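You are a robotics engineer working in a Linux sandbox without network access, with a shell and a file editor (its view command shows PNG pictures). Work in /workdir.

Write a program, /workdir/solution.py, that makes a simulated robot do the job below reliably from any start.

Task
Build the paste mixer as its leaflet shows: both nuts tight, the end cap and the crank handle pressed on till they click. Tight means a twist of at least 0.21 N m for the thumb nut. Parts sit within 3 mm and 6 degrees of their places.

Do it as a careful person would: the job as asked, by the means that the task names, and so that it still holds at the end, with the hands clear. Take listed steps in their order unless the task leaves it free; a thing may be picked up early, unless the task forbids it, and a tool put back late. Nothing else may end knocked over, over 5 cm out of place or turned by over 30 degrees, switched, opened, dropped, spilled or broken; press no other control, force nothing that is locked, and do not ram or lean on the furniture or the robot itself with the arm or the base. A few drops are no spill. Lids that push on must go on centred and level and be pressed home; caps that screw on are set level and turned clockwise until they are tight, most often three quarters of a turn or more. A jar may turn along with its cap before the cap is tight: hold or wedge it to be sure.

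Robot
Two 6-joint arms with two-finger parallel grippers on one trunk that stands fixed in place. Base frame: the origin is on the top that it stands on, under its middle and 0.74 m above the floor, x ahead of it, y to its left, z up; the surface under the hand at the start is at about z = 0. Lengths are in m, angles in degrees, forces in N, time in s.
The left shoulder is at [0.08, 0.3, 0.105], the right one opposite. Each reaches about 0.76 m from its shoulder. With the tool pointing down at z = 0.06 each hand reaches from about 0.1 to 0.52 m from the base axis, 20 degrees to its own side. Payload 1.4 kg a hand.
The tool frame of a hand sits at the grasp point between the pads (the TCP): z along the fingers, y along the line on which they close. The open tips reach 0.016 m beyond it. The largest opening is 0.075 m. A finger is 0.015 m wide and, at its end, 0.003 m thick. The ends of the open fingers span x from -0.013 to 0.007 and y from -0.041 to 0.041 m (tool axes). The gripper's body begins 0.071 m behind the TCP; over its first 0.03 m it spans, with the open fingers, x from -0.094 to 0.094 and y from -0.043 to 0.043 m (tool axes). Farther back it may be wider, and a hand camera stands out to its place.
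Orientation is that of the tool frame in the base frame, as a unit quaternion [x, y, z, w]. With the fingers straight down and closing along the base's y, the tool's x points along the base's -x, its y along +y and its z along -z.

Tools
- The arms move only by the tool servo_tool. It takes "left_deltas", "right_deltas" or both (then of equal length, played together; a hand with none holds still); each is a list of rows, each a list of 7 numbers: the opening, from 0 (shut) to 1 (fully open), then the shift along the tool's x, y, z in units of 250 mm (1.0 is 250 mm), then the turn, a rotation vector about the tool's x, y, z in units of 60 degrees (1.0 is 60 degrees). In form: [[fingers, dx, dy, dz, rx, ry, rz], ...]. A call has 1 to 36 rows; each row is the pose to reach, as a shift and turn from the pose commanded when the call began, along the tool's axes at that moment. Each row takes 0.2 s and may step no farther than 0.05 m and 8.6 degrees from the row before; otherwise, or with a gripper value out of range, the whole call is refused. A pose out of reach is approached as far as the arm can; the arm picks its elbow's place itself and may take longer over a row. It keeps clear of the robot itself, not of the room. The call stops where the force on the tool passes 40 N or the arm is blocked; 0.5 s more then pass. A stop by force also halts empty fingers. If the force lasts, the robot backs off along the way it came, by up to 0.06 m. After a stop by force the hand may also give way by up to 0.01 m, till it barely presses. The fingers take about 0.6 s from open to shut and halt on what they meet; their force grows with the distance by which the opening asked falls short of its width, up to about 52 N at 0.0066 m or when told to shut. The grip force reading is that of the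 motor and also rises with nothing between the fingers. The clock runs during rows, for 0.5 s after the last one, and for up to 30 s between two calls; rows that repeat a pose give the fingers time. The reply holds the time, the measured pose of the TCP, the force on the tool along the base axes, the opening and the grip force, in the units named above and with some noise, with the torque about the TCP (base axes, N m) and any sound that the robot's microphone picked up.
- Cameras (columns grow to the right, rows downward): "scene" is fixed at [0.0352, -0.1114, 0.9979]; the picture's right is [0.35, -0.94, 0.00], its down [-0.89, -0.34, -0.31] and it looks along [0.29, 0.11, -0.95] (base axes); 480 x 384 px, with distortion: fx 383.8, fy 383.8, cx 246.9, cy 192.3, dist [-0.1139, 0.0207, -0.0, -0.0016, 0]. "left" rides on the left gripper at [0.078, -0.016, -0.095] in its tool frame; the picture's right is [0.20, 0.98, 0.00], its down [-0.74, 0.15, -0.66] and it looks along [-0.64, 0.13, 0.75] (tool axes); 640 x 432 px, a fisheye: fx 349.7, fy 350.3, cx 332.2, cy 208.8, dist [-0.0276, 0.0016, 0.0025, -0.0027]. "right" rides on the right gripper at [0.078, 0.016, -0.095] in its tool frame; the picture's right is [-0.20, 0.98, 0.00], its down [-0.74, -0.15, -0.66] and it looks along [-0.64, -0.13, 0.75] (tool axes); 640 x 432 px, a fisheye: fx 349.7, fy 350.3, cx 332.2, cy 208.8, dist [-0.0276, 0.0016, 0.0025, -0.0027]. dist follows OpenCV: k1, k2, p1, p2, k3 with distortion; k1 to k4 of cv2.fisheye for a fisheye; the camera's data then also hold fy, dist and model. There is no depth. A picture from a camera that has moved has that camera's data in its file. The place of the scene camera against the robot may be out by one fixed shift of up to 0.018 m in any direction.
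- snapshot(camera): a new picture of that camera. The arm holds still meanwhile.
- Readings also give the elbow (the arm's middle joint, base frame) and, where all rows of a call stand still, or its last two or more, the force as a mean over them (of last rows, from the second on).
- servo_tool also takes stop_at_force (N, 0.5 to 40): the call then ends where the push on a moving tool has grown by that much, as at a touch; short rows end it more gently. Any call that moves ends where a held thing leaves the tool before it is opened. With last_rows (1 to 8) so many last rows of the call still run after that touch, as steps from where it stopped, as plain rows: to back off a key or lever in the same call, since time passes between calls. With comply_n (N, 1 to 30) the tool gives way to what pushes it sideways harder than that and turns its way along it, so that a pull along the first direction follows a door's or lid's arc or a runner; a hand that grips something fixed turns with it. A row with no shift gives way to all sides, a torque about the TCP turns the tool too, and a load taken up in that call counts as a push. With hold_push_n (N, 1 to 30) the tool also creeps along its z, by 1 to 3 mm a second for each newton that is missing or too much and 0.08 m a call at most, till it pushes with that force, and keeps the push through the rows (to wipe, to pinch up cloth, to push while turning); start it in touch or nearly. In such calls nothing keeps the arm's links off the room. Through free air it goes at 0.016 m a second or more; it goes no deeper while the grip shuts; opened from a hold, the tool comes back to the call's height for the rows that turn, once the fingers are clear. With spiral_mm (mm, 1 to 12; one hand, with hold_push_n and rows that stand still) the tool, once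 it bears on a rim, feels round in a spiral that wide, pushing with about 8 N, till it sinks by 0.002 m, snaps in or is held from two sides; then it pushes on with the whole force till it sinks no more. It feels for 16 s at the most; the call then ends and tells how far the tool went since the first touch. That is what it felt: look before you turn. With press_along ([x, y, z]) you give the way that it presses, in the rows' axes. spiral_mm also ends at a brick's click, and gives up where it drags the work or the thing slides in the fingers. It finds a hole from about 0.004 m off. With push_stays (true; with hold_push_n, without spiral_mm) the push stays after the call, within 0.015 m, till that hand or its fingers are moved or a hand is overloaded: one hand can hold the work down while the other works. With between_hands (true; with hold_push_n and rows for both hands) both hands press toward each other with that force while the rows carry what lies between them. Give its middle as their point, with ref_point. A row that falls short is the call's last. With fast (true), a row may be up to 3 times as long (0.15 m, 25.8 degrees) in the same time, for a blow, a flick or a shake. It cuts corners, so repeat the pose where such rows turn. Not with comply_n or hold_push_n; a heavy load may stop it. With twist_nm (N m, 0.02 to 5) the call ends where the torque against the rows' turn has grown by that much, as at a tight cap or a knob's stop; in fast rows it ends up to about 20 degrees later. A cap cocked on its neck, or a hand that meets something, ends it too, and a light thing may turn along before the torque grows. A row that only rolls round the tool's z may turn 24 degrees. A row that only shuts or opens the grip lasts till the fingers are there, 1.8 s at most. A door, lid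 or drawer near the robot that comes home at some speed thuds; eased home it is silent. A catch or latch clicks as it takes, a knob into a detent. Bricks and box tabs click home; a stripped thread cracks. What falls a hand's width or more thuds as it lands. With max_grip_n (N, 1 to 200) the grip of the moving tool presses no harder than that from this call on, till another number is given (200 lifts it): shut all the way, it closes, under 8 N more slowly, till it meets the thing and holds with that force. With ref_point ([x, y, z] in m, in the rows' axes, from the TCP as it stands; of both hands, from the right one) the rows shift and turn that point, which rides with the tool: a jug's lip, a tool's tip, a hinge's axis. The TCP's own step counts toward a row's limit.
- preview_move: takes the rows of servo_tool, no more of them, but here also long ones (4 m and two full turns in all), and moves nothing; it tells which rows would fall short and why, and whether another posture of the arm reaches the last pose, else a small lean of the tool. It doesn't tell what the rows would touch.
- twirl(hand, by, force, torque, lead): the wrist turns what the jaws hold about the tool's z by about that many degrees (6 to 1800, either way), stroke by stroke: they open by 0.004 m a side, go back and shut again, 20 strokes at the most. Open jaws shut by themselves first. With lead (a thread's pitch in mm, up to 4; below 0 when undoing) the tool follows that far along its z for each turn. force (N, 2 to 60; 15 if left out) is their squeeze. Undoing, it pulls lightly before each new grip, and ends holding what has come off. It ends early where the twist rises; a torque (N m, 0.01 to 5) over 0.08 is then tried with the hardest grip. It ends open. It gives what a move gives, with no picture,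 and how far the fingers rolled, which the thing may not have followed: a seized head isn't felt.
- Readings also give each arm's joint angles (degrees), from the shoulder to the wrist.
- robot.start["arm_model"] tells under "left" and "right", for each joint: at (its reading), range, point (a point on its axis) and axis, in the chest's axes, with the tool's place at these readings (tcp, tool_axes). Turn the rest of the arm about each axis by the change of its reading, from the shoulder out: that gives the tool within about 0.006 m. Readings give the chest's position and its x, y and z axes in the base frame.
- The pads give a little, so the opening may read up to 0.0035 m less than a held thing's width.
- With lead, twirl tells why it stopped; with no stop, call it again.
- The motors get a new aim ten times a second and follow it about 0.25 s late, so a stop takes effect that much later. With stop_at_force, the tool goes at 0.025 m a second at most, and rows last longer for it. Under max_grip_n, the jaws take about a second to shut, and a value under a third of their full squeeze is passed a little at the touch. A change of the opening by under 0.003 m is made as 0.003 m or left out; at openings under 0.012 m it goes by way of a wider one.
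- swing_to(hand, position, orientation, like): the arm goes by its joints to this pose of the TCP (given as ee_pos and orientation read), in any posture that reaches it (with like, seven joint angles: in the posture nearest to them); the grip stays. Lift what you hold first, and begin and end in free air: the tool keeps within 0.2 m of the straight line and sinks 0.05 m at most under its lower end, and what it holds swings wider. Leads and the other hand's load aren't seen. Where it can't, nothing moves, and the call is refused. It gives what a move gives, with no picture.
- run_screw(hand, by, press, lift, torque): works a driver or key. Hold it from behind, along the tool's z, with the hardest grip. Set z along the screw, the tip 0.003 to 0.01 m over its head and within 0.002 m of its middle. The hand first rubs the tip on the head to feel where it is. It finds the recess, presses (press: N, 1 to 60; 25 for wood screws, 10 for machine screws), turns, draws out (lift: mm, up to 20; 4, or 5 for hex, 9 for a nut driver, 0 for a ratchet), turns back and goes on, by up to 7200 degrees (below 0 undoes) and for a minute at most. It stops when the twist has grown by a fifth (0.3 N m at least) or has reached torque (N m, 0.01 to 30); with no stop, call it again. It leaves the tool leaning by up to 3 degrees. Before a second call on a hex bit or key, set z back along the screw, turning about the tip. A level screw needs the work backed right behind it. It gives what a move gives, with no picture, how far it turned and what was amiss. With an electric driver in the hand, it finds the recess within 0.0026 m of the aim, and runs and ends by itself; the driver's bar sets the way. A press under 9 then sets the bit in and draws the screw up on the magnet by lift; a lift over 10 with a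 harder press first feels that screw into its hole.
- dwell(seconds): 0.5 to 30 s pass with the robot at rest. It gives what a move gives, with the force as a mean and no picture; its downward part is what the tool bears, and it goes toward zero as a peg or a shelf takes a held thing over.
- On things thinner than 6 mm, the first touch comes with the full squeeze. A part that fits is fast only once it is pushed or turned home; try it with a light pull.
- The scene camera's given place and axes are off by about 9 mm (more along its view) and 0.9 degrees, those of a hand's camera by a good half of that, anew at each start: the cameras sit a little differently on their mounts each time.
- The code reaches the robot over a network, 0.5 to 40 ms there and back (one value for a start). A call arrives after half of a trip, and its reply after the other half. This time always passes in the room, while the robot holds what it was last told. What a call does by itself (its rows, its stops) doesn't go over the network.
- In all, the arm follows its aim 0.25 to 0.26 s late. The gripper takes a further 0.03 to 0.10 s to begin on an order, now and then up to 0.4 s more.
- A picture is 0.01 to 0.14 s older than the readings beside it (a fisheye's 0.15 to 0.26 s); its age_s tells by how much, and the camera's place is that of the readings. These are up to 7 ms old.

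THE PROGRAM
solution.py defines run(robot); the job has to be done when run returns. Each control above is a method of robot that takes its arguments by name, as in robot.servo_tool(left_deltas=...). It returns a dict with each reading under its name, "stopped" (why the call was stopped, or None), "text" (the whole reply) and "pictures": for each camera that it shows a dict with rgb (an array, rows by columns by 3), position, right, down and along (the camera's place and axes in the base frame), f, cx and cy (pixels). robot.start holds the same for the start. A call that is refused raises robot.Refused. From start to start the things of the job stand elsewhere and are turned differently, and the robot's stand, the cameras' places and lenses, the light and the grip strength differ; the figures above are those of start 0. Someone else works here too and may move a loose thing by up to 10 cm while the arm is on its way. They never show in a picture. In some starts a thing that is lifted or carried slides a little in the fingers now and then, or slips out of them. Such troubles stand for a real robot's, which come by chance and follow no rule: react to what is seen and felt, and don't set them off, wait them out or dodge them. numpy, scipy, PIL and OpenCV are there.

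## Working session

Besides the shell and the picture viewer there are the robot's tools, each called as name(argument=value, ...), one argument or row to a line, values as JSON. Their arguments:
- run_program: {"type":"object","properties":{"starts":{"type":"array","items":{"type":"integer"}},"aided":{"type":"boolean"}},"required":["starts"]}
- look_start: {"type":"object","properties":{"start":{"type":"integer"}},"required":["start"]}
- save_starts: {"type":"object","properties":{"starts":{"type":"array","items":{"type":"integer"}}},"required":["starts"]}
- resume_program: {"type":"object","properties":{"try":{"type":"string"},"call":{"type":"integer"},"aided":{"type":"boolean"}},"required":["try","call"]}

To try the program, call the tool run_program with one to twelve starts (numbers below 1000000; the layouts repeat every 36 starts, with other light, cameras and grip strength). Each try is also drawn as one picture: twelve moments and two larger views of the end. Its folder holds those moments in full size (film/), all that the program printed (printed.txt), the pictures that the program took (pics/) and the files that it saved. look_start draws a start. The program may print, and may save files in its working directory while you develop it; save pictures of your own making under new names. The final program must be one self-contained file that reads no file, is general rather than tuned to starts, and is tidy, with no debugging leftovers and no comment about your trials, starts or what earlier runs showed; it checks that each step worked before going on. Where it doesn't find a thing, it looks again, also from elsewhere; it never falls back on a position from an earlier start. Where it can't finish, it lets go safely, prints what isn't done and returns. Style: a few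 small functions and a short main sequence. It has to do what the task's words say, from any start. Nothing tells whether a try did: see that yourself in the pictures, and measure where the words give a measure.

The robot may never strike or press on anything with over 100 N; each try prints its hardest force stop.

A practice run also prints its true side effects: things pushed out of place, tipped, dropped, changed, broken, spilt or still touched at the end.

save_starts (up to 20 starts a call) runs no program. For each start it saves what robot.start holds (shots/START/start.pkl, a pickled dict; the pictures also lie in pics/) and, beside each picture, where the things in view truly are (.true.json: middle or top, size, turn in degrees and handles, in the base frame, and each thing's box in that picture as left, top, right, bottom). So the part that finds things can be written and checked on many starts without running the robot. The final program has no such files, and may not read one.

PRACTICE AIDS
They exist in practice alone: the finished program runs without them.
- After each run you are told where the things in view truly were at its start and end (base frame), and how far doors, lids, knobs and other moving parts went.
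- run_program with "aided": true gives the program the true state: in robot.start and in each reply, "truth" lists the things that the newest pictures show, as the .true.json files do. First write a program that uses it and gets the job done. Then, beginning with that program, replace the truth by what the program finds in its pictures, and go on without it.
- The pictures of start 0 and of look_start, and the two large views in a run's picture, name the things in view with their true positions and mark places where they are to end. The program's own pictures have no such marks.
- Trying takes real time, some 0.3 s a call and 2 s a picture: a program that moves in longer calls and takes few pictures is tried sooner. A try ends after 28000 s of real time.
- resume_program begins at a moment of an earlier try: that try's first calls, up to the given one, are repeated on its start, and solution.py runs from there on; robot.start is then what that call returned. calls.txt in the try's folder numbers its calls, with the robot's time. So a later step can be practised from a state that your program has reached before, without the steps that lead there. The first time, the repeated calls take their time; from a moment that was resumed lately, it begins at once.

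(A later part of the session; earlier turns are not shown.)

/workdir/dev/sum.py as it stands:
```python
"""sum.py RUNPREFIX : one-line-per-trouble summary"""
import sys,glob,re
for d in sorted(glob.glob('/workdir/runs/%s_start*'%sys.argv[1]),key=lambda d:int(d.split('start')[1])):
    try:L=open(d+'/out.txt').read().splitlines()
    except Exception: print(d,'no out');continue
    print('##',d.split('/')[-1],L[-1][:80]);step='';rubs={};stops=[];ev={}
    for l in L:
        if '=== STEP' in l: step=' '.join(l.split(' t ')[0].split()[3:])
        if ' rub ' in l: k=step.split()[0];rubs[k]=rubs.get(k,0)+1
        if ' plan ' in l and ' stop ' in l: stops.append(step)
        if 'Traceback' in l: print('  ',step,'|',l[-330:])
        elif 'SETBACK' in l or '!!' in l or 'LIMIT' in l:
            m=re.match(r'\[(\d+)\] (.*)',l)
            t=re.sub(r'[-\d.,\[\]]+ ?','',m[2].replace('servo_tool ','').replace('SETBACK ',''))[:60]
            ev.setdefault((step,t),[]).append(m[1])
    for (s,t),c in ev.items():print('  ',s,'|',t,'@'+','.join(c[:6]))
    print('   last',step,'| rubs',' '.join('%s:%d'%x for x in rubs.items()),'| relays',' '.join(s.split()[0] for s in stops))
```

run_program(
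  starts=[128,184,193,195,198,199,221,224,226,227,234,254],
  aided=true,
)

```text
start 128: the program ran to its end; ended at 1265 s after 1096 calls; force stops 0; side effects: none; picture: runs/043_start128/film.png
truly, at the start (base frame, m): mixer base middle [0.314, 0.124, 0.066], turned -77.0 degrees; mixer bowl middle [0.236, 0.47, 0.024], turned -81.0 degrees; gear deck middle [0.409, 0.398, 0.025], turned -91.0 degrees; gear cover middle [0.491, 0.397, 0.015], turned -91.0 degrees; long sleeve middle [0.34, 0.468, 0.028], turned 150.0 degrees; short sleeve middle [0.453, 0.104, 0.015], turned 32.0 degrees; beater middle [0.202, -0.267, 0.013], turned 18.0 degrees; small gear middle [0.533, -0.172, 0.01], turned -60.0 degrees; long sleeve middle [0.305, -0.061, 0.028], turned 161.0 degrees; short sleeve middle [0.5, 0.069, 0.015], turned 172.0 degrees; beater middle [0.288, -0.145, 0.013], turned -5.0 degrees; small gear middle [0.414, -0.249, 0.01], turned -46.0 degrees; drive gear middle [0.046, -0.109, 0.035], turned 32.0 degrees; crank arm middle [0.482, 0.2, 0.015], turned -117.0 degrees; thumb nut middle [0.152, 0.091, 0.007], turned 176.0 degrees; thumb nut middle [0.186, 0.144, 0.007], turned 162.0 degrees
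truly, at the end (base frame, m): mixer base middle [0.314, 0.124, 0.066], turned -77.0 degrees; mixer bowl middle [0.314, 0.123, 0.04], turned 157.0 degrees; gear deck middle [0.314, 0.123, 0.085], turned -77.0 degrees; gear cover middle [0.314, 0.124, 0.11], turned -77.0 degrees; long sleeve middle [0.291, 0.225, 0.044], turned 58.0 degrees; short sleeve middle [0.337, 0.022, 0.093], turned 140.0 degrees; drive gear middle [0.328, 0.064, 0.12], turned -166.0 degrees; crank arm middle [0.334, 0.043, 0.149], turned -76.0 degrees; thumb nut middle [0.337, 0.022, 0.12], turned 154.0 degrees; thumb nut middle [0.291, 0.225, 0.12], turned -116.0 degrees; crank handle middle [0.34, 0.02, 0.158], turned -168.0 degrees; end cap middle [0.328, 0.064, 0.153], turned -127.0 degrees; column middle [0.265, -0.435, 0.024], turned -90.0 degrees; boiler middle [0.27, -0.54, 0.033], turned -90.0 degrees; dome middle [0.365, -0.455, 0.029], turned -90.0 degrees; plate rest middle [0.449, 0.398, 0.006], turned -91.0 degrees
Setback: no free way for the arm
Setback: no free way for the arm
The paste mixer is built.

start 184: the program ran to its end; ended at 1161 s after 1034 calls; force stops 0; side effects: none; picture: runs/043_start184/film.png
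truly, at the start (base frame, m): mixer base middle [0.341, -0.104, 0.066], turned -81.0 degrees; mixer bowl middle [0.158, 0.164, 0.024], turned -122.0 degrees; gear deck middle [0.383, 0.21, 0.025], turned -78.0 degrees; gear cover middle [0.463, 0.227, 0.015], turned -78.0 degrees; long sleeve middle [0.096, -0.047, 0.028], turned 106.0 degrees; short sleeve middle [0.207, -0.048, 0.015], turned -108.0 degrees; beater middle [0.472, 0.019, 0.013], turned 32.0 degrees; small gear middle [0.255, -0.418, 0.01], turned 133.0 degrees; long sleeve middle [0.164, 0.036, 0.028], turned 55.0 degrees; short sleeve middle [0.38, -0.332, 0.015], turned 103.0 degrees; beater middle [0.493, -0.453, 0.013], turned -144.0 degrees; small gear middle [0.149, -0.096, 0.01], turned 175.0 degrees; bush middle [0.503, -0.14, 0.004], turned -8.0 degrees; drive gear middle [0.293, -0.321, 0.035], turned 10.0 degrees; crank arm middle [0.215, -0.176, 0.015], turned 114.0 degrees; thumb nut middle [0.214, -0.333, 0.007], turned -33.0 degrees
truly, at the end (base frame, m): mixer base middle [0.34, -0.104, 0.066], turned -81.0 degrees; mixer bowl middle [0.339, -0.104, 0.04], turned -159.0 degrees; gear deck middle [0.341, -0.104, 0.085], turned -81.0 degrees; gear cover middle [0.341, -0.104, 0.11], turned -81.0 degrees; long sleeve middle [0.357, -0.206, 0.044], turned -35.0 degrees; short sleeve middle [0.324, -0.001, 0.093], turned -99.0 degrees; beater middle [0.338, -0.086, 0.064], turned 12.0 degrees; small gear middle [0.338, -0.086, 0.095], turned -171.0 degrees; long sleeve middle [0.324, -0.001, 0.044], turned 4.0 degrees; short sleeve middle [0.357, -0.207, 0.093], turned 52.0 degrees; beater middle [0.344, -0.122, 0.064], turned 55.0 degrees; small gear middle [0.343, -0.121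, 0.095], turned -125.0 degrees; drive gear middle [0.351, -0.166, 0.121], turned 12.0 degrees; crank arm middle [0.356, -0.188, 0.148], turned -79.0 degrees; thumb nut middle [0.357, -0.207, 0.12], turned -90.0 degrees; thumb nut middle [0.324, -0.001, 0.12], turned 92.0 degrees
Setback: out of reach
The paste mixer is built.

start 193: the program ran to its end; ended at 1358 s after 1199 calls; force stops 0; side effects: none; picture: runs/043_start193/film.png
truly, at the start (base frame, m): mixer base middle [0.355, 0.23, 0.066], turned -90.0 degrees; mixer bowl middle [0.164, 0.482, 0.024], turned -29.0 degrees; gear deck middle [0.394, 0.606, 0.025], turned -110.0 degrees; gear cover middle [0.464, 0.505, 0.015], turned -103.0 degrees; long sleeve middle [0.163, 0.244, 0.028], turned -87.0 degrees; short sleeve middle [0.247, 0.262, 0.015], turned 29.0 degrees; beater middle [0.148, 0.004, 0.013], turned -145.0 degrees; small gear middle [0.33, -0.165, 0.01], turned -152.0 degrees; long sleeve middle [0.233, 0.337, 0.028], turned -61.0 degrees; short sleeve middle [0.134, -0.096, 0.015], turned 175.0 degrees; beater middle [0.247, 0.124, 0.013], turned -144.0 degrees; small gear middle [0.49, 0.171, 0.01], turned -43.0 degrees; bush middle [0.251, 0.028, 0.004], turned -113.0 degrees; drive gear middle [0.095, 0.12, 0.035], turned 16.0 degrees; crank arm middle [0.475, 0.275, 0.015], turned 113.0 degrees; thumb nut middle [0.382, 0.026, 0.007], turned -126.0 degrees
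truly, at the end (base frame, m): mixer base middle [0.355, 0.23, 0.066], turned -90.0 degrees; mixer bowl middle [0.355, 0.23, 0.04], turned -104.0 degrees; gear deck middle [0.355, 0.23, 0.085], turned -90.0 degrees; gear cover middle [0.354, 0.23, 0.11], turned -90.0 degrees; long sleeve middle [0.355, 0.126, 0.044], turned -117.0 degrees; beater middle [0.355, 0.212, 0.064], turned 136.0 degrees; small gear middle [0.355, 0.249, 0.095], turned -73.0 degrees; long sleeve middle [0.355, 0.334, 0.044], turned -16.0 degrees; short sleeve middle [0.354, 0.126, 0.093], turned 175.0 degrees; beater middle [0.355, 0.249, 0.064], turned -161.0 degrees; small gear middle [0.354, 0.212, 0.095], turned 50.0 degrees; drive gear middle [0.354, 0.168, 0.121], turned 0.0 degrees; crank arm middle [0.354, 0.145, 0.148], turned -90.0 degrees; thumb nut middle [0.355, 0.334, 0.12], turned -104.0 degrees; thumb nut middle [0.355, 0.126, 0.12], turned 157.0 degrees; crank handle middle [0.353, 0.121, 0.156], turned 106.0 degrees
Setback: the beater cannot reach its place in this grip
The paste mixer is built.

start 195: the program ran to its end; ended at 1333 s after 1184 calls; force stops 1, the hardest at 40 N; side effects: none; picture: runs/043_start195/film.png
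truly, at the start (base frame, m): mixer base middle [0.358, 0.134, 0.066], turned -85.0 degrees; mixer bowl middle [0.203, 0.421, 0.024], turned 174.0 degrees; gear deck middle [0.411, 0.423, 0.025], turned -86.0 degrees; gear cover middle [0.492, 0.429, 0.015], turned -86.0 degrees; long sleeve middle [0.22, 0.166, 0.028], turned -180.0 degrees; short sleeve middle [0.171, 0.06, 0.015], turned -91.0 degrees; beater middle [0.505, 0.19, 0.013], turned -73.0 degrees; small gear middle [0.059, -0.144, 0.01], turned -94.0 degrees; long sleeve middle [0.47, 0.075, 0.028], turned -24.0 degrees; short sleeve middle [0.261, -0.174, 0.015], turned -41.0 degrees; beater middle [0.292, -0.047, 0.013], turned 80.0 degrees; small gear middle [0.125, -0.06, 0.01], turned -90.0 degrees; bush middle [0.135, 0.0, 0.004], turned 62.0 degrees; drive gear middle [0.233, 0.087, 0.035], turned 26.0 degrees; crank arm middle [0.533, -0.152, 0.015], turned 99.0 degrees; thumb nut middle [0.252, -0.241, 0.007], turned 75.0 degrees
truly, at the end (base frame, m): mixer base middle [0.358, 0.134, 0.066], turned -85.0 degrees; mixer bowl middle [0.358, 0.134, 0.04], turned 27.0 degrees; gear deck middle [0.358, 0.134, 0.085], turned -85.0 degrees; gear cover middle [0.358, 0.135, 0.11], turned -85.0 degrees; short sleeve middle [0.349, 0.238, 0.093], turned -25.0 degrees; drive gear middle [0.364, 0.073, 0.12], turned 7.0 degrees; crank arm middle [0.366, 0.052, 0.149], turned -83.0 degrees; thumb nut middle [0.349, 0.238, 0.12], turned 119.0 degrees; thumb nut middle [0.367, 0.031, 0.12], turned -83.0 degrees; crank handle middle [0.369, 0.029, 0.158], turned -72.0 degrees; end cap middle [0.364, 0.073, 0.153], turned -127.0 degrees; column middle [0.265, -0.435, 0.024], turned -90.0 degrees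; boiler middle [0.27, -0.54, 0.033], turned -90.0 degrees; dome middle [0.365, -0.455, 0.029], turned -90.0 degrees; petal basket middle [0.375, -0.55, 0.025], turned -90.0 degrees; swan neck middle [0.465, -0.48, 0.058], turned -90.0 degrees
Setback: the drive gear was not where it had been seen
Setback: the fingers met something wider than the small gear
The paste mixer is built.

start 198: the program ran to its end; ended at 1337 s after 1192 calls; force stops 0; side effects: none; picture: runs/043_start198/film.png
truly, at the start (base frame, m): mixer base middle [0.355, 0.33, 0.066], turned -90.0 degrees; mixer bowl middle [0.15, 0.49, 0.024], turned 24.0 degrees; gear deck middle [0.368, 0.609, 0.025], turned -80.0 degrees; gear cover middle [0.449, 0.624, 0.015], turned -80.0 degrees; long sleeve middle [0.236, 0.121, 0.028], turned -56.0 degrees; short sleeve middle [0.34, 0.126, 0.015], turned 169.0 degrees; beater middle [0.11, 0.163, 0.013], turned 65.0 degrees; small gear middle [0.099, 0.061, 0.01], turned -19.0 degrees; long sleeve middle [0.275, 0.51, 0.028], turned -133.0 degrees; short sleeve middle [0.26, 0.443, 0.015], turned 79.0 degrees; beater middle [0.584, 0.063, 0.013], turned -40.0 degrees; small gear middle [0.236, 0.316, 0.01], turned -113.0 degrees; bush middle [0.319, 0.081, 0.004], turned -35.0 degrees; drive gear middle [0.283, 0.001, 0.035], turned -63.0 degrees; crank arm middle [0.487, 0.408, 0.015], turned 138.0 degrees; thumb nut middle [0.226, 0.242, 0.007], turned -15.0 degrees
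truly, at the end (base frame, m): mixer base middle [0.355, 0.33, 0.066], turned -90.0 degrees; mixer bowl middle [0.354, 0.33, 0.04], turned 56.0 degrees; gear deck middle [0.355, 0.33, 0.085], turned -90.0 degrees; gear cover middle [0.354, 0.33, 0.11], turned -90.0 degrees; long sleeve middle [0.355, 0.226, 0.044], turned -70.0 degrees; short sleeve middle [0.354, 0.226, 0.093], turned 139.0 degrees; beater middle [0.355, 0.349, 0.064], turned 85.0 degrees; small gear middle [0.355, 0.349, 0.095], turned 78.0 degrees; long sleeve middle [0.355, 0.434, 0.044], turned -163.0 degrees; short sleeve middle [0.355, 0.434, 0.093], turned 34.0 degrees; small gear middle [0.356, 0.312, 0.095], turned -85.0 degrees; drive gear middle [0.355, 0.268, 0.121], turned 6.0 degrees; crank arm middle [0.357, 0.245, 0.148], turned -84.0 degrees; thumb nut middle [0.355, 0.226, 0.12], turned 9.0 degrees; thumb nut middle [0.355, 0.434, 0.12], turned 24.0 degrees; crank handle middle [0.359, 0.222, 0.156], turned 95.0 degrees
Setback: the drive gear was not where it had been seen
Setback: the handle does not go down
The paste mixer is built.

start 199: the program ran to its end; ended at 1350 s after 1165 calls; force stops 0; side effects: none; picture: runs/043_start199/film.png
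truly, at the start (base frame, m): mixer base middle [0.337, -0.013, 0.066], turned -87.0 degrees; mixer bowl middle [0.245, 0.307, 0.024], turned -125.0 degrees; gear deck middle [0.42, 0.258, 0.025], turned -90.0 degrees; gear cover middle [0.502, 0.258, 0.015], turned -90.0 degrees; long sleeve middle [0.123, 0.177, 0.028], turned -178.0 degrees; short sleeve middle [0.162, 0.175, 0.015], turned 95.0 degrees; beater middle [0.182, 0.031, 0.013], turned -72.0 degrees; small gear middle [0.113, -0.112, 0.01], turned 9.0 degrees; long sleeve middle [0.238, -0.013, 0.028], turned -156.0 degrees; short sleeve middle [0.184, -0.188, 0.015], turned 21.0 degrees; beater middle [0.371, -0.243, 0.013], turned 59.0 degrees; small gear middle [0.168, -0.285, 0.01], turned -84.0 degrees; bush middle [0.345, -0.18, 0.004], turned 68.0 degrees; drive gear middle [0.517, -0.353, 0.035], turned -8.0 degrees; crank arm middle [0.518, -0.025, 0.015], turned 107.0 degrees; thumb nut middle [0.266, -0.308, 0.007], turned 164.0 degrees
truly, at the end (base frame, m): mixer base middle [0.337, -0.013, 0.066], turned -87.0 degrees; mixer bowl middle [0.336, -0.014, 0.04], turned 118.0 degrees; gear deck middle [0.338, -0.014, 0.085], turned -87.0 degrees; gear cover middle [0.337, -0.013, 0.11], turned -87.0 degrees; long sleeve middle [0.342, -0.117, 0.044], turned 46.0 degrees; beater middle [0.337, 0.005, 0.064], turned 120.0 degrees; small gear middle [0.34, -0.032, 0.095], turned 37.0 degrees; short sleeve middle [0.342, -0.117, 0.093], turned -21.0 degrees; beater middle [0.339, -0.032, 0.064], turned 34.0 degrees; small gear middle [0.337, 0.005, 0.095], turned -67.0 degrees; drive gear middle [0.341, -0.075, 0.12], turned 5.0 degrees; crank arm middle [0.342, -0.097, 0.148], turned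 -85.0 degrees; thumb nut middle [0.332, 0.09, 0.12], turned 141.0 degrees; thumb nut middle [0.343, -0.117, 0.12], turned -24.0 degrees; crank handle middle [0.344, -0.121, 0.157], turned -85.0 degrees; end cap middle [0.341, -0.076, 0.153], turned 116.0 degrees
The paste mixer is built.

start 221: the program ran to its end; ended at 1578 s after 1361 calls; force stops 0; side effects: none; picture: runs/043_start221/film.png
truly, at the start (base frame, m): mixer base middle [0.355, -0.07, 0.066], turned -90.0 degrees; mixer bowl middle [0.158, 0.135, 0.024], turned 8.0 degrees; gear deck middle [0.396, 0.192, 0.025], turned -94.0 degrees; gear cover middle [0.477, 0.187, 0.015], turned -94.0 degrees; long sleeve middle [0.261, 0.127, 0.028], turned -134.0 degrees; short sleeve middle [0.345, -0.308, 0.015], turned -58.0 degrees; beater middle [0.59, -0.409, 0.013], turned 111.0 degrees; small gear middle [0.252, -0.254, 0.01], turned 169.0 degrees; long sleeve middle [0.22, -0.135, 0.028], turned -21.0 degrees; short sleeve middle [0.48, -0.008, 0.015], turned -121.0 degrees; beater middle [0.134, -0.437, 0.013], turned 81.0 degrees; small gear middle [0.205, -0.338, 0.01], turned -157.0 degrees; bush middle [0.249, -0.094, 0.004], turned 148.0 degrees; drive gear middle [0.408, -0.417, 0.035], turned -11.0 degrees; crank arm middle [0.074, -0.165, 0.015], turned -5.0 degrees; thumb nut middle [0.464, -0.187, 0.007], turned 19.0 degrees
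truly, at the end (base frame, m): mixer base middle [0.355, -0.07, 0.066], turned -90.0 degrees; mixer bowl middle [0.354, -0.07, 0.04], turned -21.0 degrees; gear deck middle [0.355, -0.069, 0.085], turned -90.0 degrees; gear cover middle [0.355, -0.07, 0.11], turned -90.0 degrees; long sleeve middle [0.355, 0.034, 0.044], turned -135.0 degrees; short sleeve middle [0.355, -0.174, 0.093], turned 31.0 degrees; beater middle [0.356, -0.051, 0.064], turned -75.0 degrees; small gear middle [0.354, -0.088, 0.095], turned 140.0 degrees; long sleeve middle [0.355, -0.174, 0.044], turned 39.0 degrees; short sleeve middle [0.355, 0.034, 0.093], turned -137.0 degrees; beater middle [0.355, -0.088, 0.064], turned 142.0 degrees; small gear middle [0.356, -0.05, 0.095], turned -75.0 degrees; bush middle [0.355, -0.13, 0.082], turned 150.0 degrees; drive gear middle [0.356, -0.132, 0.121], turned 0.0 degrees; crank arm middle [0.356, -0.155, 0.148], turned -90.0 degrees; thumb nut middle [0.355, -0.174, 0.12], turned -33.0 degrees
Setback: the beater is not in the fingers
Setback: the beater is not in the fingers
Setback: the drive gear sits badly in the fingers
Setback: stopped in row 4 (left hand): the held thing left the tool; the commanded pose is now the measured one
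Setback: the handle was not where it had been seen
The paste mixer is built.

start 224: the program ran to its end; ended at 1216 s after 1091 calls; force stops 0; side effects: none; picture: runs/043_start224/film.png
truly, at the start (base frame, m): mixer base middle [0.355, 0.03, 0.066], turned -90.0 degrees; mixer bowl middle [0.224, 0.305, 0.024], turned 85.0 degrees; gear deck middle [0.39, 0.315, 0.025], turned -93.0 degrees; gear cover middle [0.471, 0.31, 0.015], turned -93.0 degrees; long sleeve middle [0.46, 0.154, 0.028], turned -96.0 degrees; short sleeve middle [0.218, 0.095, 0.015], turned -10.0 degrees; beater middle [0.372, -0.212, 0.013], turned 158.0 degrees; small gear middle [0.329, -0.364, 0.01], turned 64.0 degrees; long sleeve middle [0.232, -0.036, 0.028], turned 10.0 degrees; short sleeve middle [0.362, -0.298, 0.015], turned 57.0 degrees; beater middle [0.117, -0.129, 0.013], turned 93.0 degrees; small gear middle [0.561, -0.223, 0.01], turned 59.0 degrees; bush middle [0.223, 0.199, 0.004], turned -11.0 degrees; drive gear middle [0.214, -0.406, 0.035], turned -122.0 degrees; crank arm middle [0.166, -0.053, 0.015], turned 8.0 degrees; thumb nut middle [0.496, -0.005, 0.007], turned -20.0 degrees
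truly, at the end (base frame, m): mixer base middle [0.355, 0.03, 0.066], turned -90.0 degrees; mixer bowl middle [0.354, 0.029, 0.04], turned -36.0 degrees; gear deck middle [0.354, 0.03, 0.085], turned -90.0 degrees; gear cover middle [0.355, 0.031, 0.11], turned -90.0 degrees; long sleeve middle [0.355, -0.074, 0.044], turned 12.0 degrees; short sleeve middle [0.354, -0.074, 0.093], turned 133.0 degrees; drive gear middle [0.355, -0.031, 0.12], turned -89.0 degrees; crank arm middle [0.356, -0.053, 0.148], turned -89.0 degrees; thumb nut middle [0.355, 0.134, 0.12], turned -10.0 degrees; thumb nut middle [0.355, -0.074, 0.12], turned 105.0 degrees; crank handle middle [0.356, -0.077, 0.157], turned -152.0 degrees; end cap middle [0.355, -0.032, 0.153], turned 19.0 degrees; column middle [0.265, -0.535, 0.024], turned -90.0 degrees; plate rest middle [0.43, 0.312, 0.006], turned -93.0 degrees; dome middle [0.365, -0.555, 0.029], turned -90.0 degrees; boiler middle [0.27, -0.64, 0.033], turned -90.0 degrees
Setback: the cap has not clicked
The paste mixer is built.

start 226: the program ran to its end; ended at 1213 s after 1052 calls; force stops 0; side effects: none; picture: runs/043_start226/film.png
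truly, at the start (base frame, m): mixer base middle [0.348, -0.193, 0.066], turned 89.0 degrees; mixer bowl middle [0.162, 0.143, 0.024], turned -72.0 degrees; gear deck middle [0.418, 0.215, 0.025], turned -90.0 degrees; gear cover middle [0.5, 0.214, 0.015], turned -90.0 degrees; long sleeve middle [0.483, -0.172, 0.028], turned -163.0 degrees; short sleeve middle [0.228, -0.201, 0.015], turned -37.0 degrees; beater middle [0.375, -0.421, 0.013], turned 113.0 degrees; small gear middle [0.307, -0.506, 0.01], turned -88.0 degrees; long sleeve middle [0.326, 0.11, 0.028], turned -31.0 degrees; short sleeve middle [0.17, 0.034, 0.015], turned -158.0 degrees; beater middle [0.214, -0.441, 0.013], turned -117.0 degrees; small gear middle [0.302, -0.431, 0.01], turned 175.0 degrees; bush middle [0.346, 0.069, 0.004], turned -81.0 degrees; drive gear middle [0.082, -0.062, 0.035], turned -103.0 degrees; crank arm middle [0.547, -0.383, 0.015], turned 147.0 degrees; thumb nut middle [0.357, -0.002, 0.007], turned 66.0 degrees
truly, at the end (base frame, m): mixer base middle [0.348, -0.193, 0.066], turned 89.0 degrees; mixer bowl middle [0.347, -0.193, 0.04], turned -102.0 degrees; gear deck middle [0.348, -0.194, 0.085], turned -91.0 degrees; gear cover middle [0.348, -0.193, 0.11], turned -91.0 degrees; long sleeve middle [0.35, -0.089, 0.044], turned -150.0 degrees; short sleeve middle [0.351, -0.089, 0.093], turned 6.0 degrees; beater middle [0.349, -0.175, 0.064], turned 89.0 degrees; small gear middle [0.348, -0.176, 0.095], turned -1.0 degrees; long sleeve middle [0.346, -0.297, 0.044], turned -108.0 degrees; short sleeve middle [0.345, -0.297, 0.093], turned 66.0 degrees; beater middle [0.348, -0.212, 0.064], turned 104.0 degrees; small gear middle [0.348, -0.212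, 0.095], turned -76.0 degrees; drive gear middle [0.347, -0.254, 0.12], turned -89.0 degrees; crank arm middle [0.347, -0.276, 0.148], turned -89.0 degrees; thumb nut middle [0.35, -0.089, 0.12], turned 28.0 degrees; thumb nut middle [0.346, -0.297, 0.12], turned 81.0 degrees
Setback: the short sleeve was not where it had been seen
The paste mixer is built.

start 227: the program ran to its end; ended at 1339 s after 1185 calls; force stops 0; side effects: none; picture: runs/043_start227/film.png
truly, at the start (base frame, m): mixer base middle [0.31, 0.037, 0.066], turned 91.0 degrees; mixer bowl middle [0.202, 0.34, 0.024], turned 48.0 degrees; gear deck middle [0.414, 0.304, 0.025], turned -91.0 degrees; gear cover middle [0.496, 0.303, 0.015], turned -91.0 degrees; long sleeve middle [0.285, 0.222, 0.028], turned 124.0 degrees; beater middle [0.329, -0.194, 0.013], turned 76.0 degrees; long sleeve middle [0.419, -0.03, 0.028], turned -11.0 degrees; short sleeve middle [0.143, 0.104, 0.015], turned -26.0 degrees; beater middle [0.465, 0.124, 0.013], turned 9.0 degrees; small gear middle [0.384, -0.314, 0.01], turned -168.0 degrees; bush middle [0.305, -0.344, 0.004], turned 101.0 degrees; drive gear middle [0.251, -0.263, 0.035], turned 178.0 degrees; crank arm middle [0.545, -0.198, 0.015], turned -174.0 degrees; thumb nut middle [0.32, -0.14, 0.007], turned 0.0 degrees; thumb nut middle [0.375, -0.173, 0.007], turned -162.0 degrees; crank handle middle [0.26, -0.158, 0.011], turned 179.0 degrees
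truly, at the end (base frame, m): mixer base middle [0.31, 0.037, 0.066], turned 91.0 degrees; mixer bowl middle [0.31, 0.037, 0.04], turned 34.0 degrees; gear deck middle [0.31, 0.037, 0.085], turned -89.0 degrees; gear cover middle [0.311, 0.037, 0.11], turned -89.0 degrees; short sleeve middle [0.312, -0.067, 0.093], turned -117.0 degrees; small gear middle [0.311, 0.02, 0.095], turned -14.0 degrees; long sleeve middle [0.312, -0.067, 0.044], turned -25.0 degrees; short sleeve middle [0.309, 0.141, 0.093], turned 50.0 degrees; beater middle [0.31, 0.055, 0.064], turned 90.0 degrees; small gear middle [0.31, 0.056, 0.095], turned -90.0 degrees; drive gear middle [0.312, -0.025, 0.121], turned -88.0 degrees; crank arm middle [0.312, -0.047, 0.148], turned -88.0 degrees; thumb nut middle [0.309, 0.141, 0.12], turned -38.0 degrees; thumb nut middle [0.312, -0.067, 0.12], turned -156.0 degrees; crank handle middle [0.313, -0.071, 0.156], turned 170.0 degrees; end cap middle [0.312, -0.026, 0.153], turned -171.0 degrees
Setback: the small gear was not where it had been seen
Setback: the crank was not where it had been seen
Setback: out of reach
The paste mixer is built.

start 234: the program ran to its end; ended at 1226 s after 1092 calls; force stops 0; side effects: none; picture: runs/043_start234/film.png
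truly, at the start (base frame, m): mixer base middle [0.355, 0.33, 0.066], turned -90.0 degrees; gear deck middle [0.368, 0.609, 0.025], turned -80.0 degrees; gear cover middle [0.449, 0.624, 0.015], turned -80.0 degrees; long sleeve middle [0.236, 0.121, 0.028], turned -56.0 degrees; short sleeve middle [0.34, 0.126, 0.015], turned 169.0 degrees; beater middle [0.11, 0.163, 0.013], turned 65.0 degrees; small gear middle [0.099, 0.061, 0.01], turned -19.0 degrees; long sleeve middle [0.275, 0.51, 0.028], turned -133.0 degrees; short sleeve middle [0.26, 0.443, 0.015], turned 79.0 degrees; beater middle [0.584, 0.063, 0.013], turned -40.0 degrees; small gear middle [0.236, 0.316, 0.01], turned -113.0 degrees; bush middle [0.319, 0.081, 0.004], turned -35.0 degrees; drive gear middle [0.283, 0.001, 0.035], turned -63.0 degrees; crank arm middle [0.487, 0.408, 0.015], turned 138.0 degrees; thumb nut middle [0.226, 0.242, 0.007], turned -15.0 degrees; thumb nut middle [0.5, 0.265, 0.007], turned -14.0 degrees
truly, at the end (base frame, m): mixer base middle [0.355, 0.33, 0.066], turned -90.0 degrees; mixer bowl middle [0.354, 0.33, 0.04], turned 57.0 degrees; gear deck middle [0.356, 0.33, 0.085], turned -90.0 degrees; gear cover middle [0.355, 0.331, 0.11], turned -90.0 degrees; long sleeve middle [0.355, 0.226, 0.044], turned 79.0 degrees; drive gear middle [0.355, 0.269, 0.121], turned -4.0 degrees; crank arm middle [0.351, 0.246, 0.148], turned -94.0 degrees; thumb nut middle [0.355, 0.434, 0.12], turned 25.0 degrees; crank handle middle [0.349, 0.223, 0.156], turned -121.0 degrees; end cap middle [0.353, 0.268, 0.153], turned 161.0 degrees; boiler middle [0.27, -0.34, 0.033], turned -90.0 degrees; column middle [0.265, -0.235, 0.024], turned -90.0 degrees; petal basket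 middle [0.375, -0.35, 0.025], turned -90.0 degrees; dome middle [0.365, -0.255, 0.029], turned -90.0 degrees; swan neck middle [0.465, -0.28, 0.058], turned -90.0 degrees; neck block middle [0.465, -0.295, 0.025], turned -90.0 degrees
Setback: the crank cannot reach its place in this grip
The paste mixer is built.

start 254: the program ran to its end; ended at 1310 s after 1175 calls; force stops 0; side effects: none; picture: runs/043_start254/film.png
truly, at the start (base frame, m): mixer base middle [0.305, 0.13, 0.066], turned -90.0 degrees; mixer bowl middle [0.183, 0.349, 0.024], turned -96.0 degrees; gear deck middle [0.339, 0.414, 0.025], turned -87.0 degrees; gear cover middle [0.421, 0.419, 0.015], turned -87.0 degrees; long sleeve middle [0.121, 0.129, 0.028], turned -154.0 degrees; short sleeve middle [0.221, 0.446, 0.015], turned -25.0 degrees; beater middle [0.43, 0.162, 0.013], turned 128.0 degrees; small gear middle [0.346, -0.179, 0.01], turned 94.0 degrees; long sleeve middle [0.405, 0.245, 0.028], turned -35.0 degrees; short sleeve middle [0.16, 0.177, 0.015], turned 91.0 degrees; beater middle [0.439, 0.006, 0.013], turned -170.0 degrees; small gear middle [0.376, -0.32, 0.01], turned 131.0 degrees; bush middle [0.538, -0.142, 0.004], turned 5.0 degrees; drive gear middle [0.225, -0.063, 0.035], turned -101.0 degrees; crank arm middle [0.116, -0.053, 0.015], turned -149.0 degrees; thumb nut middle [0.33, -0.122, 0.007], turned -102.0 degrees
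truly, at the end (base frame, m): mixer base middle [0.305, 0.13, 0.066], turned -90.0 degrees; mixer bowl middle [0.305, 0.13, 0.04], turned -110.0 degrees; gear deck middle [0.305, 0.13, 0.085], turned -90.0 degrees; gear cover middle [0.305, 0.13, 0.11], turned -90.0 degrees; long sleeve middle [0.305, 0.026, 0.044], turned -170.0 degrees; short sleeve middle [0.305, 0.026, 0.093], turned -100.0 degrees; small gear middle [0.306, 0.112, 0.095], turned -169.0 degrees; drive gear middle [0.305, 0.068, 0.121], turned -85.0 degrees; crank arm middle [0.307, 0.046, 0.148], turned -85.0 degrees; thumb nut middle [0.305, 0.026, 0.12], turned -109.0 degrees; thumb nut middle [0.305, 0.234, 0.12], turned -3.0 degrees; crank handle middle [0.309, 0.022, 0.156], turned 161.0 degrees; end cap middle [0.304, 0.067, 0.153], turned -82.0 degrees; column middle [0.215, -0.435, 0.024], turned -90.0 degrees; dome middle [0.315, -0.455, 0.029], turned -90.0 degrees; boiler middle [0.22, -0.54, 0.033], turned -90.0 degrees
Setback: the small gear was not where it had been seen
Setback: stopped in row 5 (left hand): the held thing left the tool; the commanded pose is now the measured one
The paste mixer is built.
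```

```bash
cd /workdir; python3 dev/sum.py 043 | grep -v "heard''" | grep -v "was not where" | cut -c1-150; grep -h "TILTS end" runs/043_start*/out.txt | cut -d' ' -f4- | cut -c1-200; for d in runs/043_start*; do grep -B2 -h "FITTED nut" $d/out.txt | grep tighten | awk '{printf "%s ",$3}'; grep -h "drags" $d/out.txt | sed 's/.*drags//' | cut -c1-70 | tr '\n' ' '; echo; done
```

```text
## 043_start128 [1096] END t 1265 real 2064 cpu 81
   7 drive gear | no free way for the arm @500,500
   last 18 bowl | rubs 1:4 3:3 | relays 6
## 043_start184 [1034] END t 1161 real 1769 cpu 69
   5 beater | !! None ('right hand out of reachapproached as far as the ar @332
   5 beater | out of reach @332
   last 18 bowl | rubs 15:3 | relays 5
## 043_start193 [1199] END t 1358 real 2102 cpu 106
   5 beater | the beater cannot reach its place in this grip @427
   13 nut | !! stopped in row (left hand): the held thing left the tool; @884
   last 18 bowl | rubs 1:2 | relays 3 5 12 16 17
## 043_start195 [1184] END t 1333 real 2032 cpu 81
   9 small gear | !! stopped in row (left hand): the force on the tool passed  @621
   9 small gear | the fingers met something wider than the small gear @637
   last 18 bowl | rubs 12:2 13:1 17:2 | relays 5 6 15
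## 043_start198 [1192] END t 1337 real 2526 cpu 105
   14 nut | !! stopped in row (left hand): the held thing left the tool; @868,870
   17 handle | the handle does not go down @1092
   last 18 bowl | rubs 9:10 15:3 16:5 17:40 | relays 6 17
## 043_start199 [1165] END t 1350 real 2148 cpu 76
   last 18 bowl | rubs 8:7 9:10 15:5 16:3 17:10 | relays 5 6 15
## 043_start221 [1361] END t 1578 real 2381 cpu 121
   5 beater | the beater is not in the fingers @371,406
   5 beater | !! stopped in row (right hand): the held thing left the tool @404
   7 drive gear | the drive gear sits badly in the fingers @573
   13 nut | !! stopped in row (left hand): the held thing left the tool; @875
   13 nut | stopped in row (left hand): the held thing left the tool; th @875
   last 18 bowl | rubs 0:17 5:10 6:1 8:20 17:10 | relays 5 5 5 15 17 17
## 043_start224 [1091] END t 1216 real 2029 cpu 71
   13 nut | !! None ('left hand out of reachapproached as far as the arm @811
   16 cap | the cap has not clicked @1013
   last 18 bowl | rubs 1:10 6:1 12:2 14:1 | relays 5
## 043_start226 [1052] END t 1213 real 1935 cpu 85
   13 nut | !! None ('right hand out of reachapproached as far as the ar @808
   last 18 bowl | rubs 0:1 17:4 | relays 5 6
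## 043_start227 [1185] END t 1340 real 1976 cpu 85
   16 cap | !! None ('left hand out of reachapproached as far as the arm @1043
   16 cap | out of reach @1043
   last 18 bowl | rubs 1:3 3:4 | relays 6 15 16 16
## 043_start234 [1092] END t 1226 real 1953 cpu 114
   15 crank | the crank cannot reach its place in this grip @873
   last 18 bowl | rubs 0:1 1:1 16:1 17:4 | relays 6 17
## 043_start254 [1175] END t 1310 real 2006 cpu 90
   12 cover | !! stopped in row (left hand): the held thing left the tool; @742
   12 cover | stopped in row (left hand): the held thing left the tool; th @742
   last 18 bowl | rubs 1:20 4:2 9:7 | relays 5 17
bowl [ 1. -0.2 40. ] 0; drive gear [ 61.6 0.1 120. ] 0; crank [ 83.4 1.3 149. ] 5; handle [107.2 1.9 158. ] 5; cap [ 61.6 0.1 153. ] 0;
bowl [-0.2 -1. 40. ] 0; drive gear [ 63. 1.2 121. ] 3; crank [ 85.5 2.7 148. ] 7;
bowl [ 0. 0. 40.] 0; drive gear [ 62. -1. 121.] 3; crank [ 85. -1. 148.] 5;
bowl [-0. 0. 40.] 0; drive gear [ 61.3 0.7 120. ] 0; crank [ 82.4 0.8 149. ] 3; handle [105.6 1.8 158. ] 3; cap [ 61.3 0.7 153. ] 0;
bowl [ 0. -1. 40.] 0; drive gear [ 62. 0. 121.] 3; crank [ 85. 2. 148.] 6;
bowl [ 0.9 -1.1 40. ] 0; drive gear [ 62.1 0.7 120. ] 1; crank [ 84.1 0.6 148. ] 4; handle [108.2 1.3 157. ] 4; cap [ 63.1 0.7 153. ] 1;
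bowl [ 0. -1. 40.] 0; drive gear [ 62. 1. 121.] 4; crank [ 85. 1. 148.] 5;
bowl [ 1. -1. 40.] 0; drive gear [ 61. 0. 120.] 1; crank [ 83. 1. 148.] 4;
bowl [ 0. -1. 40.] 0; drive gear [ 61. 0.1 120. ] 0; crank [ 83. 0.4 148. ] 5;
bowl [ 0. 0. 40.] 0; drive gear [ 62. 0.9 121. ] 2; crank [ 84. 0.5 148. ] 5; handle [108. 1.1 156. ] 5; cap [ 63. 0.9 153. ] 2;
bowl [ 0. -1. 40.] 0; drive gear [ 61. 0. 121.] 3; crank [ 84. -4. 148.] 8; handle [107. -6. 156.] 8;
bowl [ 0. 0. 40.] 0; drive gear [ 62. 0. 121.] 2; crank [ 84. 2. 148.] 6; handle [108. 4. 156.] 6;
0.35 0.58 0.35 0.52  [0.09, 0.1, 0.08, 0.1, 0.09, 0.07, 0.11, 0.07, 0.08, 0.06, 0.09, 0.08  [0.05, 0.06, 0.07, 0.06, 0.08, 0.11, 0.1, 0.09, 0.08, 0.09, 0.13, 0.0 
0.47 0.48 0.39 0.48  [0.08, 0.1, 0.08, 0.1, 0.11, 0.1, 0.07, 0.09, 0.11, 0.09, 0.1, 0.06,   [0.05, 0.04, 0.07, -0.07, 0.06, 0.06, 0.08, 0.06, 0.07, 0.05, 0.06, 0 
0.41 0.41 0.33 0.49  [0.11, 0.05, 0.07, 0.07, 0.07, 0.05, 0.07, 0.11, 0.08, 0.09, 0.09, 0.  [0.11, 0.06, 0.03, 0.09, 0.06, 0.12, 0.08, 0.09, 0.06, 0.11, 0.08, 0. 
0.52 0.47 0.40 0.53  [0.09, 0.07, 0.11, 0.08, 0.07, 0.12, 0.11, 0.06, 0.11, 0.11, 0.09, 0.  [0.03, 0.12, 0.1, 0.11, 0.1, 0.11, 0.11, 0.09, 0.1, 0.12, 0.11, 0.06, 
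0.43 0.47 0.40 0.54  [0.1, 0.08, 0.06, 0.06, 0.1, 0.06, 0.12, 0.13, 0.06, 0.09, 0.07, 0.11  [0.09, 0.11, 0.11, 0.09, 0.07, 0.08, 0.09, 0.09, 0.08, 0.06, 0.09, 0. 
0.43 0.56 0.43 0.47  [0.1, 0.08, 0.09, 0.1, 0.14, 0.09, 0.08, 0.07, 0.02, 0.06, 0.07, 0.06  [0.12, 0.11, 0.06, 0.12, 0.09, 0.07, 0.07, 0.1, 0.06, 0.08, -0.02, 0. 
0.36 0.53 0.36 0.44  [0.07, 0.08, 0.09, 0.07, 0.05, 0.11, 0.12, 0.05, 0.07, 0.13, 0.07, 0.  [0.04, 0.09, 0.03, 0.07, 0.06, 0.08, 0.07, 0.09, 0.07, 0.12, 0.03, 0. 
0.50 0.54 0.42  [0.07, 0.08, 0.1, 0.09, 0.07, 0.1, 0.09, 0.09, 0.11, 0.02, 0.07, 0.1,  [0.03, 0.08, 0.03, 0.12, 0.08, 0.07, 0.07, 0.09, 0.03, 0.12, 0.1, 0.1 
0.58 0.41 0.58  [0.11, 0.07, 0.07, 0.07, 0.11, 0.12, 0.06, 0.09, 0.09, 0.08, 0.09, 0.  [0.08, -0.04, 0.06, -0.08, 0.11, 0.04, 0.07, 0.04, 0.05, 0.11, 0.11,  
0.34 0.51 0.37 0.52  [0.04, 0.1, 0.06, 0.05, 0.06, 0.09, 0.09, 0.1, 0.09, 0.09, 0.07, -0.0  [0.08, 0.1, 0.08, 0.1, 0.09, 0.08, 0.08, 0.06, 0.09, 0.06, 0.07, 0.07 
0.37 0.45 0.38 0.54  [0.07, 0.08, 0.05, 0.12, 0.09, 0.09, 0.07, 0.05, 0.06, 0.06, 0.09, 0.  [0.05, 0.07, 0.08, 0.11, 0.08, 0.07, 0.08, 0.1, 0.06, 0.05, 0.06, 0.1 
0.39 0.52 0.41 0.49  [0.02, 0.11, 0.12, 0.07, 0.13, 0.11, 0.1, 0.03, 0.1, 0.09, 0.28] [ 0.  [0.08, 0.1, 0.09, 0.05, 0.09, 0.11, 0.09, 0.08, 0.07, 0.09, 0.07, 0.1 
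```

```bash
cd /workdir && for s in 128 184 195 198 226 234 254; do echo "## $s"; awk '/STEP 15/{f=1} f' runs/043_start$s/out.txt | grep -E "FITTED|parent" | sed -E 's/\[[-0-9. ]{10,}\]//g' | cut -c1-60 | tr '\n' ';' | cut -c1-700; echo;  awk '/STEP 16/{f=1} f' runs/043_start$s/out.txt | grep -E "press" | cut -c1-150| sed -n '1,2p;$p'; done; awk '/STEP 17/{f=1} f' runs/043_start234/out.txt | grep -E "press"| cut -c1-150;  awk '/STEP 17/{f=1} f' runs/043_start195/out.txt | grep -E "press"| cut -c1-150
```

```text
## 128
[961] parent 0.57  | err  tilt 0/0 dyaw 0;[967] parent 0.59  | err  tilt 0/0 dyaw 0;[978] FITTED crank 0.90  | err  tilt 0/2 dyaw 0;[998] parent 0.80  | err  tilt 1/0 dyaw 1;[1004] parent 0.76  | err  tilt 1/0 dyaw 0;[1013] FITTED cap 0.97  | -;[1032] FITTED cap 0.99  | -;[1053] parent 0.98  | err  tilt 3/2 dyaw -1;[1059] parent 0.93  | err  tilt 2/2 dyaw -1;[1070] FITTED handle 0.65  | err  tilt 3/3;[1091] FITTED handle 0.59  | -;

[1013] press left cost 0.7 tilt 15 [ 0. 4.9 3.9 3.6 -0.7 0.2]
[1020] press 3 [-0.6 0.1 -0.4] [1.9, -1.9, 2.2] [(0.148, -76.0, 2)]
[1086] press 21 [ 0.6 1.9 -5.6] [0.3, -1.0, 15.1] [(0.148, -76.0, 7), (0.156, -168.0, 7)]
## 184
[899] parent 0.49  | err  tilt 0/0 dyaw -0;[904] parent 0.36  | err  tilt 0/0 dyaw -0;[921] FITTED crank 0.55  | err  tilt 0/5 dyaw -0;[940] parent 0.70  | err  tilt 2/3 dyaw -0;[945] parent 0.68  | err  tilt 2/3 dyaw -0;[953] FITTED cap 0.98  | -;[970] FITTED cap 0.91  | -;[992] parent 0.96  | err  tilt 2/3 dyaw 0;[997] parent 0.65  | err  tilt 2/3 dyaw 0;[1012] FITTED handle 0.82  | -;[1029] FITTED handle 0.75  | -;

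[953] press right cost 0.5 tilt 15 [ 0. 4.4 3.9 3.3 -0.5 0.1]
[960] press 3 [-1.5 -0.1 -0.3] [1.7, 0.0, 1.4] [(0.148, -81.0, 4)]
[1024] press 21 [ 3.1 -0.4 -4.4] [0.3, 0.5, 15.5] [(0.148, -79.0, 9)]
## 195
[1041] parent 0.47  | err  tilt 0/0 dyaw 1;[1045] parent 0.47  | err  tilt 0/0 dyaw 1;[1055] FITTED crank 0.56  | err  tilt 0/2 dyaw 1;[1078] parent 0.75  | err  tilt 2/0 dyaw 1;[1088] parent 0.77  | err  tilt 2/0 dyaw 1;[1097] FITTED cap 0.99  | -;[1114] FITTED cap 0.73  | -;[1137] parent 0.70  | err  tilt 3/2 dyaw -0;[1144] parent 0.66  | err  tilt 2/2 dyaw -0;[1160] FITTED handle 0.74  | -;[1179] FITTED handle 0.72  | -;

[1097] press left cost 1.1 tilt 20 [ 0. 5.2 4. 5. 1.5 -0. ]
[1104] press 3 [-0.7 0.3 -0.1] [-0.3, 0.9, -0.1] [(0.148, -85.0, 2)]
[1174] press 21 [-4.7 0.3 -7.2] [-1.6, 2.1, 12.3] [(0.148, -84.0, 5)]
## 198
[900] parent 0.24  | err  tilt 0/0 dyaw -11;[905] parent 0.64  | err  tilt 2/0 dyaw -3;[919] FITTED crank 0.62  | err  tilt 2/3 dyaw -0;[938] parent 0.41  | err  tilt 4/1 dyaw -1;[942] parent 0.60  | err  tilt 4/1 dyaw -1;[962] FITTED cap 0.92  | -;[978] FITTED cap 0.81  | -;[1024] parent 0.68  | err  tilt 5/3 dyaw -0;[1028] parent 0.66  | err  tilt 5/3 dyaw 0;[1046] parent 0.75  | err  tilt 5/4 dyaw 0;[1062] parent 0.67  | err  tilt 5/4 dyaw -1;[1079] parent 0.82  | err  tilt 5/4 dyaw -0;[1143] parent 0.86  | err  tilt 5/4 dyaw -1;[1147] parent 0.86  | err  tilt 5/4 dyaw -1;[1156] FITTED handle 0.76  | -;[1173] FITTED handle 0.91  | -;

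[962] press left cost 0.4 tilt 10 [ 0. 4. 3.7 1.4 -0.2 0.1]
[967] press 3 [-0.2 1.1 -0.3] [3.6, -0.5, 5.2] [(0.148, -87.0, 3)]
[1168] press 21 [-0.6 0.5 -4.4] [2.7, -0.7, 15.5] [(0.148, -85.0, 7)]
## 226
[921] parent 0.78  | err  tilt 0/0 dyaw -0;[925] parent 0.89  | err  tilt 0/0 dyaw -0;[937] FITTED crank 0.53  | err  tilt 2/3 dyaw 2;[956] parent 0.66  | err  tilt 2/0 dyaw 2;[960] parent 0.74  | err  tilt 2/0 dyaw 2;[970] FITTED cap 0.97  | -;[986] FITTED cap 0.99  | -;[1007] parent 0.66  | err  tilt 4/2 dyaw 0;[1012] parent 0.63  | err  tilt 4/2 dyaw 0;[1029] FITTED handle 0.70  | -;[1047] FITTED handle 0.78  | -;

[970] press right cost 0.3 tilt 15 [ 0. 3.9 3.7 1.4 -0.3 0. ]
[976] press 3 [-0.2 0.4 -0.1] [0.3, 0.9, 3.7] [(0.148, -92.0, 2)]
[1042] press 24 [ 1.6 0.4 -3.7] [0.5, -0.3, 17.8] [(0.148, -89.0, 6)]
## 234
[922] parent 0.41  | err  tilt 0/0 dyaw 2;[929] parent 0.72  | err  tilt 0/0 dyaw -1;[942] FITTED crank 0.81  | err  tilt 0/3 dyaw 1;[963] parent 0.54  | err  tilt 2/1 dyaw 2;[968] parent 0.59  | err  tilt 3/1 dyaw 2;[978] FITTED cap 0.99  | -;[997] FITTED cap 0.91  | -;[1045] parent 0.72  | err  tilt 4/2 dyaw 1;[1051] parent 0.67  | err  tilt 4/2 dyaw 1;[1068] FITTED handle 0.66  | -;[1087] FITTED handle 0.94  | -;

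[978] press left cost 0.4 tilt 10 [ 0. 4. 3.7 1.4 -0.2 0.1]
[985] press 3 [-0.2 0.3 -0.1] [3.6, -0.4, 6.1] [(0.148, -93.0, 2)]
[1082] press 21 [-8.5 1.8 -5.8] [-1.2, 0.1, 13.9] [(0.148, -93.0, 10)]
## 254
[1002] parent 0.61  | err  tilt 0/0 dyaw 0;[1006] parent 0.69  | err  tilt 0/0 dyaw 0;[1018] FITTED crank 0.60  | err  tilt 1/4 dyaw -1;[1038] parent 0.83  | err  tilt 2/2 dyaw -1;[1045] parent 0.89  | err  tilt 2/2 dyaw -1;[1054] FITTED cap 0.99  | -;[1071] FITTED cap 0.99  | -;[1126] parent 0.59  | err  tilt 4/4 dyaw 1;[1132] parent 0.62  | err  tilt 3/4 dyaw 1;[1148] FITTED handle 0.70  | err  tilt 4/5;[1169] FITTED handle 0.69  | -;

[1054] press left cost 0.5 tilt 10 [ 0. 4.7 3.7 2.4 0.1 -0. ]
[1062] press 3 [-1.1 0.5 -0.4] [-2.9, 2.6, -0.2] [(0.148, -90.0, 3)]
[1164] press 27 [ 3.4 -1.6 -5.3] [0.5, -0.5, 18.4] [(0.148, -86.0, 8), (0.156, 160.0, 8)]
[1068] press left cost 0.9 tilt 15 [ 0. 4.1 3.9 4.3 -0.7 -0. ]
[1076] press 3 [-2.4 0.8 -1.1] [-2.2, 0.3, -0.7] [(0.148, -93.0, 5)]
[1077] press 6 [-3.4 0.6 -1.9] [1.9, 0.2, 4.9] [(0.148, -92.0, 5)]
[1078] press 9 [-4.2 1.9 -2.6] [0.1, -0.9, 6.8] [(0.148, -92.0, 6)]
[1079] press 12 [-5.3 1.5 -3. ] [0.8, -1.3, 8.3] [(0.148, -92.0, 7)]
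[1080] press 15 [-6.9 0.9 -3.8] [1.3, -1.3, 10.7] [(0.148, -92.0, 8)]
[1081] press 18 [-8.1 1.7 -4.7] [-1.4, -0.6, 12.1] [(0.148, -92.0, 9)]
[1082] press 21 [-8.5 1.8 -5.8] [-1.2, 0.1, 13.9] [(0.148, -93.0, 10)]
[1160] press left cost 2.4 tilt 25 [ 0. 5.7 4.3 8.5 2.1 -0.1]
[1168] press 3 [-1.7 0.6 -2. ] [2.3, -2.2, 3.4] [(0.148, -83.0, 4)]
[1169] press 6 [-2.1 -0.4 -2.9] [3.0, -2.6, 6.7] [(0.148, -83.0, 5)]
[1170] press 9 [-2.6 -0.7 -3.8] [1.8, -0.3, 8.2] [(0.148, -83.0, 5)]
[1171] press 12 [-2.5 -0.1 -4.6] [-0.1, 0.5, 8.8] [(0.148, -83.0, 5)]
[1172] press 15 [-3.5 0. -5. ] [0.8, -1.3, 13.2] [(0.148, -83.0, 5)]
[1173] press 18 [-3.8 1. -5.8] [0.9, -1.0, 13.1] [(0.148, -83.0, 5)]
[1174] press 21 [-4.7 0.3 -7.2] [-1.6, 2.1, 12.3] [(0.148, -84.0, 5)]
```

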